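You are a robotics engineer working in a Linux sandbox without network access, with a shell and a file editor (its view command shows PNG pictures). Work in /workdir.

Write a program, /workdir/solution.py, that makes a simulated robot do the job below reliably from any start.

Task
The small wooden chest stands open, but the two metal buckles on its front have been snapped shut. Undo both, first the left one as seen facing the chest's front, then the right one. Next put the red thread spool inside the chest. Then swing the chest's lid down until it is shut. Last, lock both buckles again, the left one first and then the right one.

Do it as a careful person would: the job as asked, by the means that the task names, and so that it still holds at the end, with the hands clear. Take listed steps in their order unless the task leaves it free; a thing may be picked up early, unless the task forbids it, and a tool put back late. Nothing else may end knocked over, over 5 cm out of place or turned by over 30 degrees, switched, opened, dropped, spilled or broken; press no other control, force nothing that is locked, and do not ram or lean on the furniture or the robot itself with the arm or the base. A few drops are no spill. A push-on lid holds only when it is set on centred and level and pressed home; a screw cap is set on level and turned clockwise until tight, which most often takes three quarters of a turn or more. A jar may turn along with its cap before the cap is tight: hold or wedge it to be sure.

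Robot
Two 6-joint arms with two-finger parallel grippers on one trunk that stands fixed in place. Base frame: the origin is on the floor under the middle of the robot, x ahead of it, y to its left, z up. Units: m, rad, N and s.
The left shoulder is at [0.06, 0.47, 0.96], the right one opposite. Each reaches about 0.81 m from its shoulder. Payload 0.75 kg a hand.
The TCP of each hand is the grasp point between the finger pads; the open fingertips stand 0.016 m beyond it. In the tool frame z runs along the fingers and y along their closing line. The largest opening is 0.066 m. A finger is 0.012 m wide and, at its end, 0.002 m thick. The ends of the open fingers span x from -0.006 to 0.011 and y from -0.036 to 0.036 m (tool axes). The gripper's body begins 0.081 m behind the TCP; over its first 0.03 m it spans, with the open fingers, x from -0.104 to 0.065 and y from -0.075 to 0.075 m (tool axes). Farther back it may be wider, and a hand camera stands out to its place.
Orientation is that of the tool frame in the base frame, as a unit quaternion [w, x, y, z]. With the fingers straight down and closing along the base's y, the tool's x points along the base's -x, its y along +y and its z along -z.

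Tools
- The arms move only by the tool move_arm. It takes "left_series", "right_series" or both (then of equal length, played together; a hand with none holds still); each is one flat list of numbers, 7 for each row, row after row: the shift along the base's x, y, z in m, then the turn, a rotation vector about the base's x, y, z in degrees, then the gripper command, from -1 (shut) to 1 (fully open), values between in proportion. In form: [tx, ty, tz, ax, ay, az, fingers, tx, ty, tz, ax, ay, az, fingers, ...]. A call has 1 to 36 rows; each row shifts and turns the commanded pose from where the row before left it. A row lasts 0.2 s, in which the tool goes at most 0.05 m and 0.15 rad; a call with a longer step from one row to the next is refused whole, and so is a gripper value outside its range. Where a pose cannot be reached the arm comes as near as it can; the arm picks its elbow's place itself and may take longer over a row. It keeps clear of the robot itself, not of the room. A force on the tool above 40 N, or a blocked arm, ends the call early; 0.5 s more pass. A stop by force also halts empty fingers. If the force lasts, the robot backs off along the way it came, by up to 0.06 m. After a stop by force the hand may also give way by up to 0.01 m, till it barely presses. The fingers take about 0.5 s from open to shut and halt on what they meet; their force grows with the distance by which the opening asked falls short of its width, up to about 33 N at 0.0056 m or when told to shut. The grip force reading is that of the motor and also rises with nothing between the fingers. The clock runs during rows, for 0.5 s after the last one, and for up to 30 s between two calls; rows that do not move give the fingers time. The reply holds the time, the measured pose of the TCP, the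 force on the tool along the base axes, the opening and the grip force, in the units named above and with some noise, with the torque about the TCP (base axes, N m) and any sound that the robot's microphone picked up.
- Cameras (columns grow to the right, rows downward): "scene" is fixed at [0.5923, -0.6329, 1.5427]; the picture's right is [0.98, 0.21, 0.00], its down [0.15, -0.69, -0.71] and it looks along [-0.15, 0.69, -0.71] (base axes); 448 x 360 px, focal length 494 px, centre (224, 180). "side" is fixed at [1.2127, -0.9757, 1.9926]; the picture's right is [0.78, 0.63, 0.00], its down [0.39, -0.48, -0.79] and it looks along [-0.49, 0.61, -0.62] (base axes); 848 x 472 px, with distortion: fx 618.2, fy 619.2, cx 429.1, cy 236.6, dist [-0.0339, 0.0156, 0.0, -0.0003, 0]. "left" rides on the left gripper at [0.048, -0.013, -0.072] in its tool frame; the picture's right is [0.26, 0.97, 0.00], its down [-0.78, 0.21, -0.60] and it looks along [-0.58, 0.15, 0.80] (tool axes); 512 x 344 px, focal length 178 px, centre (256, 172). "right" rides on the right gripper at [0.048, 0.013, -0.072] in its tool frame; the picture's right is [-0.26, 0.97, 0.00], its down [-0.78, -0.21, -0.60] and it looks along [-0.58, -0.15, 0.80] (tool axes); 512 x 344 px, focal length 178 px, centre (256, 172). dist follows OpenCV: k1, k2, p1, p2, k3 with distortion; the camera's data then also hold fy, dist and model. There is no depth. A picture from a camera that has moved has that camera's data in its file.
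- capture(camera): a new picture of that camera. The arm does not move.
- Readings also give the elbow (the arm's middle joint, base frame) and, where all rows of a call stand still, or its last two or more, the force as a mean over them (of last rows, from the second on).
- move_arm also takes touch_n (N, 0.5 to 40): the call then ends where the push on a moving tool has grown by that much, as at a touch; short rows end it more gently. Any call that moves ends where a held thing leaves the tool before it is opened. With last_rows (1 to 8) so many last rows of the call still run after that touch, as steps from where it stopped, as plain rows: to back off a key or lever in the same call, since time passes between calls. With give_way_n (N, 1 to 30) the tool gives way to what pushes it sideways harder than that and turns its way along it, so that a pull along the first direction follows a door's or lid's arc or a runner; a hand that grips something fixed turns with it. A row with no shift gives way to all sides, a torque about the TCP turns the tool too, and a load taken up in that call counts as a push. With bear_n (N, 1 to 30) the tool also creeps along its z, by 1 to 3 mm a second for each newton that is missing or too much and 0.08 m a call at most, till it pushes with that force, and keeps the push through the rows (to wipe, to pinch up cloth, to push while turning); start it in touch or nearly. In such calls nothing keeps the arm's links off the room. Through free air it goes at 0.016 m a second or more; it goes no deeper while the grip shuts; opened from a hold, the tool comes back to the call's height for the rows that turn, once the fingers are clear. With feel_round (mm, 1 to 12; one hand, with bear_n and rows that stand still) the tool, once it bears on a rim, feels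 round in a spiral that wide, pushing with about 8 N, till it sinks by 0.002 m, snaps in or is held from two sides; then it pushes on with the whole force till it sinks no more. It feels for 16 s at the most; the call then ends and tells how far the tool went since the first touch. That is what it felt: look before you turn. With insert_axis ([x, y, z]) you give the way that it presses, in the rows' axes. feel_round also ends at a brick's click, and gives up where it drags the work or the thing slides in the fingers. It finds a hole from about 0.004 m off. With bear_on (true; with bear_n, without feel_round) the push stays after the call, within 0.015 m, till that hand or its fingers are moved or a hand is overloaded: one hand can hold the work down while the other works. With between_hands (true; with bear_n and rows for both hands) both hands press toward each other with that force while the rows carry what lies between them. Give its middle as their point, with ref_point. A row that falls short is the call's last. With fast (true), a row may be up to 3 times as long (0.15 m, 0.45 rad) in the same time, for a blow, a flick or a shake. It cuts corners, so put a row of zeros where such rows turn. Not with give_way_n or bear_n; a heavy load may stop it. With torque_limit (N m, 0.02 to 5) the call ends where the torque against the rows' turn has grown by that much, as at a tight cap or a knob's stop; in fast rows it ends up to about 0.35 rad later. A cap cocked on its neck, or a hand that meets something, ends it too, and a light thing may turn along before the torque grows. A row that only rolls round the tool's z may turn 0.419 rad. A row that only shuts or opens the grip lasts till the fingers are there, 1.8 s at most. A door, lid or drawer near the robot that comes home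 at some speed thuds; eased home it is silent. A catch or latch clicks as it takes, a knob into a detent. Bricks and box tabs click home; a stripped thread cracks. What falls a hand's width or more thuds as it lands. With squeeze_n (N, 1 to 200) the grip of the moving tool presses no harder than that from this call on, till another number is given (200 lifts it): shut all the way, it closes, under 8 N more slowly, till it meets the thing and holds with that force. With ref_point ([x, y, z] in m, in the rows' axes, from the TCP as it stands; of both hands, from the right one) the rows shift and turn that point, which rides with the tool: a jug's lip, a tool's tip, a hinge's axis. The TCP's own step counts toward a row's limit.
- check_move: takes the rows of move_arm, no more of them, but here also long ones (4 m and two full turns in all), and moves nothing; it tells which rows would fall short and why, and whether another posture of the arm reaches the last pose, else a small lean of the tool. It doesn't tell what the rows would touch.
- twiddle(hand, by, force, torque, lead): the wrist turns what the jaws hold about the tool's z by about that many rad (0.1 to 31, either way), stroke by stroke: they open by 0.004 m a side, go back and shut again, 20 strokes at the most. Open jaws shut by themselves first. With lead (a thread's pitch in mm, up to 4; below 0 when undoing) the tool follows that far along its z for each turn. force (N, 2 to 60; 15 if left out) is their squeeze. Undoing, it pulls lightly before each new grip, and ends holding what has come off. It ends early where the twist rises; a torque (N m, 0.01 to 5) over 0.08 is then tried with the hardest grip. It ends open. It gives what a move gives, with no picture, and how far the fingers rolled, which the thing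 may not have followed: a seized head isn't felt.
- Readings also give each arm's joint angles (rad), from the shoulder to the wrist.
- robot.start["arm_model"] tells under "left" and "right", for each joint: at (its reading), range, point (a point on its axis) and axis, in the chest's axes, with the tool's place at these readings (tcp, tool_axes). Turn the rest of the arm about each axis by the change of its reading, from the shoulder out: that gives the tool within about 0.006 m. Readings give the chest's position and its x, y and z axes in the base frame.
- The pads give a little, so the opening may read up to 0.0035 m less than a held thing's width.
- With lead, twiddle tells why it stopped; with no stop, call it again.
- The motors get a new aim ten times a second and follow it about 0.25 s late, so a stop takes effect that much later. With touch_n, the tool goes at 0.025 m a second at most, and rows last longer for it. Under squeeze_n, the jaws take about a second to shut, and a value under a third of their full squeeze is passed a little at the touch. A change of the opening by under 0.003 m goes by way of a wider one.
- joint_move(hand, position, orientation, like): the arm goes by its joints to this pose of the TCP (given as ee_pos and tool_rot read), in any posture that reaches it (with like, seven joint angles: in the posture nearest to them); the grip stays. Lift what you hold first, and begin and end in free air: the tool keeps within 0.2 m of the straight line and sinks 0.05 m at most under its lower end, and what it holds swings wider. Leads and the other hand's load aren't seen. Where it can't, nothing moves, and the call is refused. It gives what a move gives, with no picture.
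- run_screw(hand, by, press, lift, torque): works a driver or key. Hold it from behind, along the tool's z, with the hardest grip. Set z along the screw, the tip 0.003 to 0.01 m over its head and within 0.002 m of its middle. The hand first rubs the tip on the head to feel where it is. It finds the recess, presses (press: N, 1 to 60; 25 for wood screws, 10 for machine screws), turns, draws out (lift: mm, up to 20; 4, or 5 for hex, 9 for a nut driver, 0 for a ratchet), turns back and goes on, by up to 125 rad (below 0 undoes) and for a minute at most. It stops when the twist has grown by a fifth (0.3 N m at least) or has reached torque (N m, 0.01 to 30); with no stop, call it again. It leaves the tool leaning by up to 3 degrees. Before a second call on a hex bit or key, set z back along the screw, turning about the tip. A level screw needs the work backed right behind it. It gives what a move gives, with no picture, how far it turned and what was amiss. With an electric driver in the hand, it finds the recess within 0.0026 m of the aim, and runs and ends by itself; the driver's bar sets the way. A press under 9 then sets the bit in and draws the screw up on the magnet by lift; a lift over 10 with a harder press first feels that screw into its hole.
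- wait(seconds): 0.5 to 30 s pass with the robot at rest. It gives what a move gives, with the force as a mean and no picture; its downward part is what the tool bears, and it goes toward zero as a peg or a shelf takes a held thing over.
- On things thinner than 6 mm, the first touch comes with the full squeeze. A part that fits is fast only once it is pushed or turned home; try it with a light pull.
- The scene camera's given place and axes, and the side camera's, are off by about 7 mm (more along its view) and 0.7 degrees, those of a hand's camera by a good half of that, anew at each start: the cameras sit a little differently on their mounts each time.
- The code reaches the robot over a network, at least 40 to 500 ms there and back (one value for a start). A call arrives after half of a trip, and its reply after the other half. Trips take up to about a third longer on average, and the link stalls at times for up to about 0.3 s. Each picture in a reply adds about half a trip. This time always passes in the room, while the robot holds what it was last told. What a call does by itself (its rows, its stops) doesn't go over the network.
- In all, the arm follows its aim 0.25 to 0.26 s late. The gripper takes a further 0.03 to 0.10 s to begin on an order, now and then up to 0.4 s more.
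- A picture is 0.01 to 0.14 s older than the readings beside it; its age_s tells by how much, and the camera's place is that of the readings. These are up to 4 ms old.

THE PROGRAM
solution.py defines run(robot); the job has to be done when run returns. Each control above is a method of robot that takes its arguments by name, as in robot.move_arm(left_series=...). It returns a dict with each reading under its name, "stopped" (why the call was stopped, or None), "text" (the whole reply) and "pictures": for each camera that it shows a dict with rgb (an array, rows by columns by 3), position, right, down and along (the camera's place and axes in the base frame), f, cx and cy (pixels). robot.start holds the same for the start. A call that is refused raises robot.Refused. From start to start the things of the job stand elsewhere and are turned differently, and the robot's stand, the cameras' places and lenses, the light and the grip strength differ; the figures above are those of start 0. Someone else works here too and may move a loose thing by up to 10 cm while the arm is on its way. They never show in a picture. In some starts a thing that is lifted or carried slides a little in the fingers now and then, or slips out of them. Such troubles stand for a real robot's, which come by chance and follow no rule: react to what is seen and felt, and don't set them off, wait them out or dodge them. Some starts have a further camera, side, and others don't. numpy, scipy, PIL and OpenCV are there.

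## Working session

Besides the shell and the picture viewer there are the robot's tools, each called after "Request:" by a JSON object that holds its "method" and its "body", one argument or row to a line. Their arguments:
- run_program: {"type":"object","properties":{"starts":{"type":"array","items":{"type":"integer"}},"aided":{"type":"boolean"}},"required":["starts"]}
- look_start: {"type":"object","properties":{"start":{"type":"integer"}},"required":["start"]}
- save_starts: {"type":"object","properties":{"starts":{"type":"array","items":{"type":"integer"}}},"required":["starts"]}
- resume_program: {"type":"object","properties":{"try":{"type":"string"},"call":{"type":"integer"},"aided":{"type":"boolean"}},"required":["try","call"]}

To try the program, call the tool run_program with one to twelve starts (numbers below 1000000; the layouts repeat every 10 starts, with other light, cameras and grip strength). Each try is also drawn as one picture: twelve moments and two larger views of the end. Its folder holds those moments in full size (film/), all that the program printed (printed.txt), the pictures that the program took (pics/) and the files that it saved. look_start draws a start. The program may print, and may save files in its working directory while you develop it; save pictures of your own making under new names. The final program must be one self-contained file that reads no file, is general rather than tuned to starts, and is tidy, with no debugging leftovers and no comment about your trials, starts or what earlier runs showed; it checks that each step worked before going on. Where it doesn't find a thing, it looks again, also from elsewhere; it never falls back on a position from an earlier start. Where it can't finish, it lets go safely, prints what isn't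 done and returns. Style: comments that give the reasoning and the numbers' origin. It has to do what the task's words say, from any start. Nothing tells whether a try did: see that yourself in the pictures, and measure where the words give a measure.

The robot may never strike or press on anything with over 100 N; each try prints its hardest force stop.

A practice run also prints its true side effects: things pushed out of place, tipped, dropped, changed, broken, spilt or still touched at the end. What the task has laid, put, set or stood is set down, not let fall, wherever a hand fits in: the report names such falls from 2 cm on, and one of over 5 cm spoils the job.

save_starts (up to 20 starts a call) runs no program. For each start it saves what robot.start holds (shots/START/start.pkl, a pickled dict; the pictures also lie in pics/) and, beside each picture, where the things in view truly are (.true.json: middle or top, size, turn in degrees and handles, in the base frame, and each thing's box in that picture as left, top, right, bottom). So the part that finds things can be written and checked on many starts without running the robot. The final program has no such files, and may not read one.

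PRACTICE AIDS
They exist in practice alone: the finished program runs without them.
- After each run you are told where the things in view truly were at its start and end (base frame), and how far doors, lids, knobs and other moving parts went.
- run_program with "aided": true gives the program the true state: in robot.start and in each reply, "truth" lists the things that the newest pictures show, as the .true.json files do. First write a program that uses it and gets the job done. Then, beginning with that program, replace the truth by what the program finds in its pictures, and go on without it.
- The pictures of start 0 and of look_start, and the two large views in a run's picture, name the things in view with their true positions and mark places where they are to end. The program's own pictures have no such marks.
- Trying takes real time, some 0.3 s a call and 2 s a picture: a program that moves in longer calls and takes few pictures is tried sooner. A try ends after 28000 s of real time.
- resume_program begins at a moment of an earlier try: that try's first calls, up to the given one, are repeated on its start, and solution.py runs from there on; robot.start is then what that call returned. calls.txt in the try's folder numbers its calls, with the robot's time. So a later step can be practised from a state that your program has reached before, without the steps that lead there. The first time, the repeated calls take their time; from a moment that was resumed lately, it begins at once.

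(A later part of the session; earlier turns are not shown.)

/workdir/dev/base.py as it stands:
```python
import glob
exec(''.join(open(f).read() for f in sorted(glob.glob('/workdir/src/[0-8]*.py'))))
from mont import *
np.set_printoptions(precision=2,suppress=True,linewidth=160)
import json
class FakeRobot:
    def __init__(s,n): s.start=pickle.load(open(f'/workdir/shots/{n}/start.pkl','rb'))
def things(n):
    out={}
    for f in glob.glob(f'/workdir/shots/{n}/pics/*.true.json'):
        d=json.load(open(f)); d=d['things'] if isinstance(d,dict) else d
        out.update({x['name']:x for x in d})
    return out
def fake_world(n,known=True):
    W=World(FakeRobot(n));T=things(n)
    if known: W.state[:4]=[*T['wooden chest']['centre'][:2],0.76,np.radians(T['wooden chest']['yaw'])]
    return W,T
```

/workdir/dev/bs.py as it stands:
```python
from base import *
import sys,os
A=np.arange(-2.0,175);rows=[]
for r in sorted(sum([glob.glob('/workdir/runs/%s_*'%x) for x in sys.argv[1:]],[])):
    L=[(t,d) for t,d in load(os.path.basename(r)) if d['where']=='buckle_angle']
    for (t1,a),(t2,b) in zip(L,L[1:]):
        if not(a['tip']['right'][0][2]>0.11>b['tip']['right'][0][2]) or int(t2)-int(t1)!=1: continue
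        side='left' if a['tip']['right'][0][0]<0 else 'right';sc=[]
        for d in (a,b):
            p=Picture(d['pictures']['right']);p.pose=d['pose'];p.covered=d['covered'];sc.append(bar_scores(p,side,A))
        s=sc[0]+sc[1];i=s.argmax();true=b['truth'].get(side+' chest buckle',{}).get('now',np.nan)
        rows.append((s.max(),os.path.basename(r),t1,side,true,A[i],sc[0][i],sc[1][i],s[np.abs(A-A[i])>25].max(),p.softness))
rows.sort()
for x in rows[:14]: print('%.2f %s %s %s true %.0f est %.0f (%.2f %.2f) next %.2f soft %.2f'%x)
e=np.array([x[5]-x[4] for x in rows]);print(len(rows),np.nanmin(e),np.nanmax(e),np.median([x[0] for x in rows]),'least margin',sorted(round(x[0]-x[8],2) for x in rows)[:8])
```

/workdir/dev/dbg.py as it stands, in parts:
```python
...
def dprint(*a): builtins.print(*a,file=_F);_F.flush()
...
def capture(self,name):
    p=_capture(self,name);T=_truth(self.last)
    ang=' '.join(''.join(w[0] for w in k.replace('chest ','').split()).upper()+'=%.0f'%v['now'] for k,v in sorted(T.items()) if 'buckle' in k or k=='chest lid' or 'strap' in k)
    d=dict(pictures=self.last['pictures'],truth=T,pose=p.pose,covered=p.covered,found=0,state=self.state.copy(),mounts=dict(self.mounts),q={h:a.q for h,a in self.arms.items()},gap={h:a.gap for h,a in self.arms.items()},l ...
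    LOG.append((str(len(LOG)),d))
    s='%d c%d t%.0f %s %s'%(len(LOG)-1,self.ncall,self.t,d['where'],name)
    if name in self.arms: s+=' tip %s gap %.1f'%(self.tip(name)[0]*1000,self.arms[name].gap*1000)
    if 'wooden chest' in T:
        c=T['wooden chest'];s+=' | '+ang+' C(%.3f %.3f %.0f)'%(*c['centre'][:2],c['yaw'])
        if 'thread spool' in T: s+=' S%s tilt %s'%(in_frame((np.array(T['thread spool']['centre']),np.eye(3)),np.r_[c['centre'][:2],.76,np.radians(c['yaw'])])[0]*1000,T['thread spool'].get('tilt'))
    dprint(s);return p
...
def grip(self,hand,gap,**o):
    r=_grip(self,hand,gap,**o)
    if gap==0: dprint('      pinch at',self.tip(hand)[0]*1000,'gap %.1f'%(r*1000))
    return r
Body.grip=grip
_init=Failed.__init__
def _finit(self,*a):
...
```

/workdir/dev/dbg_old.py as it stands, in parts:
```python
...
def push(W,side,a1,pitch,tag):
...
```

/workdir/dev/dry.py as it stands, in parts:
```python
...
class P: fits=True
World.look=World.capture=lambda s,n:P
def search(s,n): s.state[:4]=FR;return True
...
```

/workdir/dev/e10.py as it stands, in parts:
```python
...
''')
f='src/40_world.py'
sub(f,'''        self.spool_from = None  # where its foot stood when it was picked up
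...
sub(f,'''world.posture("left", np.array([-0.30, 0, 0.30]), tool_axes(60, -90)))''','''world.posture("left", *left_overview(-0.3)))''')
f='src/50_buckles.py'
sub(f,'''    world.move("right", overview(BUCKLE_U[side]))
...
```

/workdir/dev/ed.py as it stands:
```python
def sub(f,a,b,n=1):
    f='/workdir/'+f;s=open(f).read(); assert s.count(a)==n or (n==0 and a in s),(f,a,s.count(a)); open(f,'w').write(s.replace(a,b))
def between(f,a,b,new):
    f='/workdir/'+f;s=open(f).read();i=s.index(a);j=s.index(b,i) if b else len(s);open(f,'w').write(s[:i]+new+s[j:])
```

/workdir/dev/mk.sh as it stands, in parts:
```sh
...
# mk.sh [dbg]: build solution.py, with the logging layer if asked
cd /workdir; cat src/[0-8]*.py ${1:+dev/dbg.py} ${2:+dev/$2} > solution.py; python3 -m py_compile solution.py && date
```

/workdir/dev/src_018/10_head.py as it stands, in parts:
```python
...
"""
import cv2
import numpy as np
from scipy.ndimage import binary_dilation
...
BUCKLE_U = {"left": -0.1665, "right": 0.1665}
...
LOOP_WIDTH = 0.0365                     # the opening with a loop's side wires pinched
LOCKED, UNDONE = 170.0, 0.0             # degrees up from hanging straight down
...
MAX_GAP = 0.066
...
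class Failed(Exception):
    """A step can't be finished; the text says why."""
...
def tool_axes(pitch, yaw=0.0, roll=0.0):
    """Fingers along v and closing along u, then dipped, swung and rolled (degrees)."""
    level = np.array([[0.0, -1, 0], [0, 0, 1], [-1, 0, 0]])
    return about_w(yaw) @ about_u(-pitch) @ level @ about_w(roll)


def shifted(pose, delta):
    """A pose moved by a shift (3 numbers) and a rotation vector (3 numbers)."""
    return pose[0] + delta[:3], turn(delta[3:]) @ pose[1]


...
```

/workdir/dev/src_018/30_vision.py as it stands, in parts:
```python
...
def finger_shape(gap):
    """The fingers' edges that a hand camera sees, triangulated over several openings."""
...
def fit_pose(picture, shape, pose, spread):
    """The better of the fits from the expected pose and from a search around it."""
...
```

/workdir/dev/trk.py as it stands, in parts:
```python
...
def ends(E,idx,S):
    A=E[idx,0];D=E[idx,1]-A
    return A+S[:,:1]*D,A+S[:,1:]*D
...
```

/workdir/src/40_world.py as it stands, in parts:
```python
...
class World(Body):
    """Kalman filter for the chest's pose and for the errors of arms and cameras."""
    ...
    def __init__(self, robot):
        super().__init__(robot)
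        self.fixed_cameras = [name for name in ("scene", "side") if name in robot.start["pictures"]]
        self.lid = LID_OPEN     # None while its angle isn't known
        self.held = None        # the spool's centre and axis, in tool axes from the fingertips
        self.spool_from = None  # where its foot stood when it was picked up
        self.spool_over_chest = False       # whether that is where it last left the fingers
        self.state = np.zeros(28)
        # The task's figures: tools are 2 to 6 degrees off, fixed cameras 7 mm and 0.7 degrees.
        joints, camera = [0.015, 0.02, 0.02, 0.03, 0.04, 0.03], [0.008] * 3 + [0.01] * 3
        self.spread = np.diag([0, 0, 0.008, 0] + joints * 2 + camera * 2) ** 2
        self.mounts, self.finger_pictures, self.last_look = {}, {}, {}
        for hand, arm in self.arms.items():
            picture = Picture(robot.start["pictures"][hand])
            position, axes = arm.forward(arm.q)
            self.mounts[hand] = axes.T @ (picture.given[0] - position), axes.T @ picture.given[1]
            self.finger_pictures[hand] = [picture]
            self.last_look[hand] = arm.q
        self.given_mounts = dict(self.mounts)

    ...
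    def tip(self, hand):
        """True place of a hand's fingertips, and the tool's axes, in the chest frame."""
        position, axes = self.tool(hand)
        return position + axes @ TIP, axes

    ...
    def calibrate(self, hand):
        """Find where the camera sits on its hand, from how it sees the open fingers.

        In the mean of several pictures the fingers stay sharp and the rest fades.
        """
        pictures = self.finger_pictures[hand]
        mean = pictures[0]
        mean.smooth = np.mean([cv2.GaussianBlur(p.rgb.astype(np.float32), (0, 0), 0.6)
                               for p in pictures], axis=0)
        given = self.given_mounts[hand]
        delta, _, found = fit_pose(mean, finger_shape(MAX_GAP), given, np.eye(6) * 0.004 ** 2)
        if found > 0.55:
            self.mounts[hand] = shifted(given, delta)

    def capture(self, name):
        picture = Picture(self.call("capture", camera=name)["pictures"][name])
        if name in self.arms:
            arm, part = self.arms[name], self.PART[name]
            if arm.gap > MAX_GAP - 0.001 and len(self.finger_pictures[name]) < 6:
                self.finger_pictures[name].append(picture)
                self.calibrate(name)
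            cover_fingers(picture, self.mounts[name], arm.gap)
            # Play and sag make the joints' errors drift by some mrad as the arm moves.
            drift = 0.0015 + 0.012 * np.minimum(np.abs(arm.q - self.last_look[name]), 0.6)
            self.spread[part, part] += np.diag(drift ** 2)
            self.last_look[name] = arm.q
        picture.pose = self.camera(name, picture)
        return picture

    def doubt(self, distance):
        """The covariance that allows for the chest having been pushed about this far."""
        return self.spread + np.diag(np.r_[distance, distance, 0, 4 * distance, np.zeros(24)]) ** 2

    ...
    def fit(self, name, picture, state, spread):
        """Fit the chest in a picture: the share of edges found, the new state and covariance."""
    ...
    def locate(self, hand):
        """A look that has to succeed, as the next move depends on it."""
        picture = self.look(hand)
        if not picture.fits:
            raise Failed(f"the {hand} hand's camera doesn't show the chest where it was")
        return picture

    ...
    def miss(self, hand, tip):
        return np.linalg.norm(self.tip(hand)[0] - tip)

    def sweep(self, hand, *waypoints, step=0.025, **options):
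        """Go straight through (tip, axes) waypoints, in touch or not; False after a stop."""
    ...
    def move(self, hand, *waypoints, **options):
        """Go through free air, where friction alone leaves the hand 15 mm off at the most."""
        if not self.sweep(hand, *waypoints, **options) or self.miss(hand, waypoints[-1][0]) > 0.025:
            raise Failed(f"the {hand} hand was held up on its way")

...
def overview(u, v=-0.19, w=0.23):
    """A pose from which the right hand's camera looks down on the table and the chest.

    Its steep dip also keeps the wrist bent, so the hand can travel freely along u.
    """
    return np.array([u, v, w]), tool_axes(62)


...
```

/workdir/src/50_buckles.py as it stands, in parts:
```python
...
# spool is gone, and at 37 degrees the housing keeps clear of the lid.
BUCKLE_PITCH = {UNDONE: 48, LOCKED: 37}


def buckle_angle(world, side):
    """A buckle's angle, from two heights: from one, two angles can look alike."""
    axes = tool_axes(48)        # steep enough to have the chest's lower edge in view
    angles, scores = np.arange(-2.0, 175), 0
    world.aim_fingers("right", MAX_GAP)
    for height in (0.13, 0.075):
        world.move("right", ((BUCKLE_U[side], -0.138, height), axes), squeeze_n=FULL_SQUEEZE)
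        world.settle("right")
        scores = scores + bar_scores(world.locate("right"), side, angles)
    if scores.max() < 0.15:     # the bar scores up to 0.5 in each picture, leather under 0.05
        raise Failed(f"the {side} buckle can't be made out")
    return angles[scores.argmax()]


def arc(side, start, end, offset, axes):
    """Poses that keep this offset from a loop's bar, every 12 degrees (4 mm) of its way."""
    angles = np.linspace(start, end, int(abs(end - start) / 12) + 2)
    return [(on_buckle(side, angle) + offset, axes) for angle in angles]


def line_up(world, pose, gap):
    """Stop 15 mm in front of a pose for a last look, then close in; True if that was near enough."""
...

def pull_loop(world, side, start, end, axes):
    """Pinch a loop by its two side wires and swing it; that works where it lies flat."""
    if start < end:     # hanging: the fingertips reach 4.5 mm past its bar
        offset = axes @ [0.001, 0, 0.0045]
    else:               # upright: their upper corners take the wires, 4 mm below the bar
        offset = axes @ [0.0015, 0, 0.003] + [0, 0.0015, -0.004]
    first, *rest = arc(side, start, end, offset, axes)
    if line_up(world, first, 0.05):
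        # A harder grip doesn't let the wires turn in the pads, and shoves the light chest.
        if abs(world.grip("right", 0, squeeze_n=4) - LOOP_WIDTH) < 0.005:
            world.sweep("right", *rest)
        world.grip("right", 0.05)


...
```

View /workdir/pics/m.png

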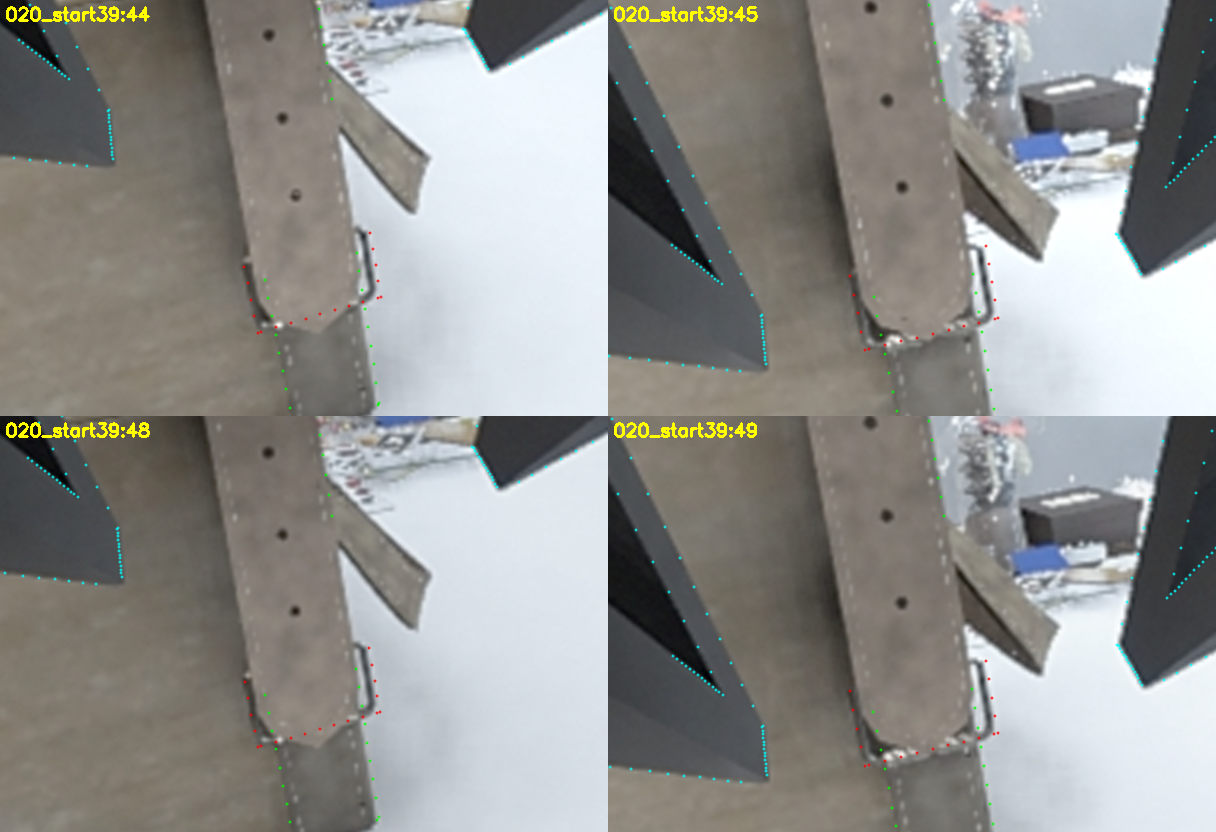

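```bash
cd /workdir/dev && export OMP_NUM_THREADS=1 && python3 bs.py 018 020 019
```

```text
0.10 020_start39 44 right true 4 est 6 (-0.00 0.11) next -0.01 soft 1.10
0.18 020_start39 48 right true 4 est 6 (0.00 0.18) next -0.01 soft 1.11
0.33 020_start43 44 right true 2 est 6 (0.04 0.29) next -0.02 soft 1.20
0.37 020_start48 34 left true 2 est 8 (0.01 0.36) next 0.07 soft 1.31
0.42 020_start31 43 right true 1 est 4 (0.05 0.36) next -0.00 soft 1.34
0.47 019_start7 53 right true 5 est 7 (0.22 0.25) next -0.01 soft 1.00
0.48 018_start21 39 right true 2 est 6 (0.20 0.28) next 0.03 soft 1.07
0.50 018_start22 39 right true 4 est 7 (0.17 0.33) next -0.01 soft 1.09
0.53 018_start23 40 right true 2 est 6 (0.23 0.31) next 0.12 soft 1.37
0.54 020_start35 34 left true 0 est 2 (0.08 0.46) next 0.19 soft 1.22
0.54 020_start32 43 right true 2 est 4 (0.18 0.36) next 0.05 soft 1.19
0.59 020_start43 47 right true 22 est 28 (0.43 0.16) next 0.27 soft 1.20
0.59 020_start37 35 left true 2 est 5 (0.16 0.43) next 0.04 soft 1.21
0.60 020_start39 51 right true 21 est 26 (0.32 0.28) next 0.15 soft 1.10
354 -8.0 6.5 1.1353879 least margin [np.float32(0.11), np.float32(0.19), np.float32(0.3), np.float32(0.31), np.float32(0.33), np.float32(0.35), np.float32(0.35), np.float32(0.41)]
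```

```bash
cd /workdir/dev && cat > e11.py <<'E'
from ed import *
sub('src/10_head.py','import cv2\n','import copy\nimport itertools\n\nimport cv2\n')
f='src/40_world.py'
sub(f,"self.mounts, self.finger_pictures, self.last_look = {}, {}, {}","self.mounts, self.finger_pictures, self.last_look, self.calibrated = {}, {}, {}, set()")
between(f,"        pictures = self.finger_pictures[hand]\n","    def capture",'''        pictures, fits = self.finger_pictures[hand], []
        mean = copy.copy(pictures[0])
        mean.smooth = np.mean([picture.smooth for picture in pictures], axis=0)
        # The given place can be over 10 mm off, enough to take one edge of a finger for
        # another, so the fit is begun from all around it.
        for offset in itertools.product((-0.008, 0, 0.008), repeat=3):
            start = shifted(self.given_mounts[hand], np.r_[offset, 0, 0, 0])
            delta, _, found = fit_pose(mean, finger_shape(MAX_GAP), start, np.eye(6) * 0.004 ** 2)
            fits.append((found, shifted(start, delta)))
        found, mount = max(fits, key=lambda fit: fit[0])
        if found > 0.68:        # right fits find over 0.73 of the edges, wrong ones about 0.6
            self.mounts[hand] = mount
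            if len(pictures) >= 4:      # more would change it by 0.1 mm
                self.calibrated.add(hand)

''')
sub(f,"if arm.gap > MAX_GAP - 0.001 and len(self.finger_pictures[name]) < 6:","if arm.gap > MAX_GAP - 0.001 and name not in self.calibrated:")
f='src/50_buckles.py'
sub(f,'''    if scores.max() < 0.15:     # the bar scores up to 0.5 in each picture, leather under 0.05
        raise Failed(f"the {side} buckle can't be made out")
    return angles[scores.argmax()]
''','''    if scores.max() > 0.3:      # in both pictures together the bar scores 1, leather under 0.2
        return angles[scores.argmax()]
    if world.lid == 0:          # only a hanging loop can hide behind the strap's tip
        return UNDONE
    raise Failed(f"the {side} buckle can't be made out")
''')
between(f,"def pull_loop",None,'''def pull_loop(world, side, start, end, axes, deeper):
    """Pinch a loop that lies flat by its two side wires, and swing it; False at a miss."""
    if start < end:     # hanging: the fingertips reach 4.5 mm past its bar
        offset = axes @ [0.001, 0, 0.0045]
    else:               # upright: their upper corners take the wires, 4 mm below the bar
        offset = axes @ [0.0015, 0, 0.003] + [0, 0.0015, -0.004]
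    first, *rest = arc(side, start, end, offset + [0, deeper, 0], axes)
    if not line_up(world, first, 0.05):
        return True
    # A harder grip doesn't let the wires turn in the pads, and shoves the light chest.
    met = abs(world.grip("right", 0, squeeze_n=4) - LOOP_WIDTH) < 0.005
    if met:
        world.sweep("right", *rest)
    world.grip("right", 0.05)
    return met


def push_loop(world, side, start, end, axes, deeper):
    """Push a loop that stands out by its bar, with the fingertips 13 mm apart."""
    # Down it goes under the fingers' ends; up on their upper edges, 5 mm from the ends.
    offset = axes @ ([0, 0, -0.002] if end < start else [0.0084, 0, 0.005]) + [0, deeper, 0]
    # The stroke begins 20 degrees (7 mm) short of the bar.
    first, *rest = arc(side, start + 20 * np.sign(start - end), end, offset, axes)
    if line_up(world, first, 0.013):
        world.sweep("right", *rest)


def swing_buckle(world, side, goal):
    """Bring a buckle to LOCKED or UNDONE, looking at it before and after each stroke."""
    axes = tool_axes(BUCKLE_PITCH[goal])
    world.move("right", overview(BUCKLE_U[side]))
    world.locate("right")
    clicks, pushes, deeper = world.clicks, 0, 0.0
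    for stroke in itertools.count():
        angle = buckle_angle(world, side)
        # The angle is seen only to within 12 degrees, so the catch's click has to confirm
        # a lock. Where that goes unheard, a second push home does.
        if abs(angle - goal) <= 12 and (goal == UNDONE or world.clicks > clicks or pushes > 1):
            world.move("right", overview(BUCKLE_U[side]))
            return
        if stroke == MOST_STROKES:
            raise Failed(f"the {side} buckle doesn't go all the way")
        # A pull takes the loop out to where the fingers can get behind its bar and push.
        if angle > 135 if goal == UNDONE else angle < 95:
            if not pull_loop(world, side, angle, 100 if goal == UNDONE else 118, axes, deeper):
                deeper = min(deeper + 0.0015, 0.006)    # they shut in front of the wires
        else:
            push_loop(world, side, angle, 6 if goal == UNDONE else 172, axes, deeper)
            pushes += 1
        world.spread = world.doubt(0.001)
        world.sweep("right", (world.tip("right")[0] + [0, -0.02, 0.005], axes))


''')
sub(f,"BUCKLE_PITCH = {UNDONE: 48, LOCKED: 37}\n","BUCKLE_PITCH = {UNDONE: 48, LOCKED: 37}\nMOST_STROKES = 8        # two will do unless the wires slip\n")
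sub(f,'''    if not line_up(world, first, 0.05):
        return True
''','''    if not line_up(world, first, 0.05):
        return False
''')
sub(f,'''    met = abs(world.grip("right", 0, squeeze_n=4) - LOOP_WIDTH) < 0.005
    if met:
        world.sweep("right", *rest)
    world.grip("right", 0.05)
    return met
''','''    gap = world.grip("right", 0, squeeze_n=4)
    if abs(gap - LOOP_WIDTH) < 0.005:
        world.sweep("right", *rest)
    world.grip("right", 0.05)
    return gap < LOOP_WIDTH - 0.005
''')
sub(f,'''    """Pinch a loop that lies flat by its two side wires, and swing it; False at a miss."""
''','''    """Pinch a loop that lies flat by its two side wires, and swing it.

    Returns True where the fingers fell short: they shut in front of the wires.
    """
''')
sub(f,'''            if not pull_loop(world, side, angle, 100 if goal == UNDONE else 118, axes, deeper):
                deeper = min(deeper + 0.0015, 0.006)    # they shut in front of the wires
''','''            if pull_loop(world, side, angle, 100 if goal == UNDONE else 118, axes, deeper):
                deeper = min(deeper + 0.0015, 0.006)    # in steps of half a wire
''')
sub('dev/dbg.py','_init=Failed.__init__','''_cal=World.calibrate
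def calibrate(self,hand):
    _cal(self,hand);dprint('      mount',hand,len(self.finger_pictures[hand]),(self.mounts[hand][0]-self.given_mounts[hand][0])*1000,hand in self.calibrated)
World.calibrate=calibrate
_init=Failed.__init__''')
E
python3 e11.py && sed -i "s/'wooden chest' in T/'wooden chest' in T/" dbg.py && export OMP_NUM_THREADS=1 && sed -i 's/^World.look=World.capture=lambda s,n:P/World.look=World.capture=lambda s,n:P/' dry.py && python3 dry.py | cut -c1-60 | head -4; ./mk.sh dbg
```

```text
The job is done.
0 173s r:swing_buckle e1.46 w0.21 l0.49 | r:stow_spool e1.34
The job is done.
1 172s r:swing_buckle e1.21 w0.20 l0.37 | r:stow_spool e1.00
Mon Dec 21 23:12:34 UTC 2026
```

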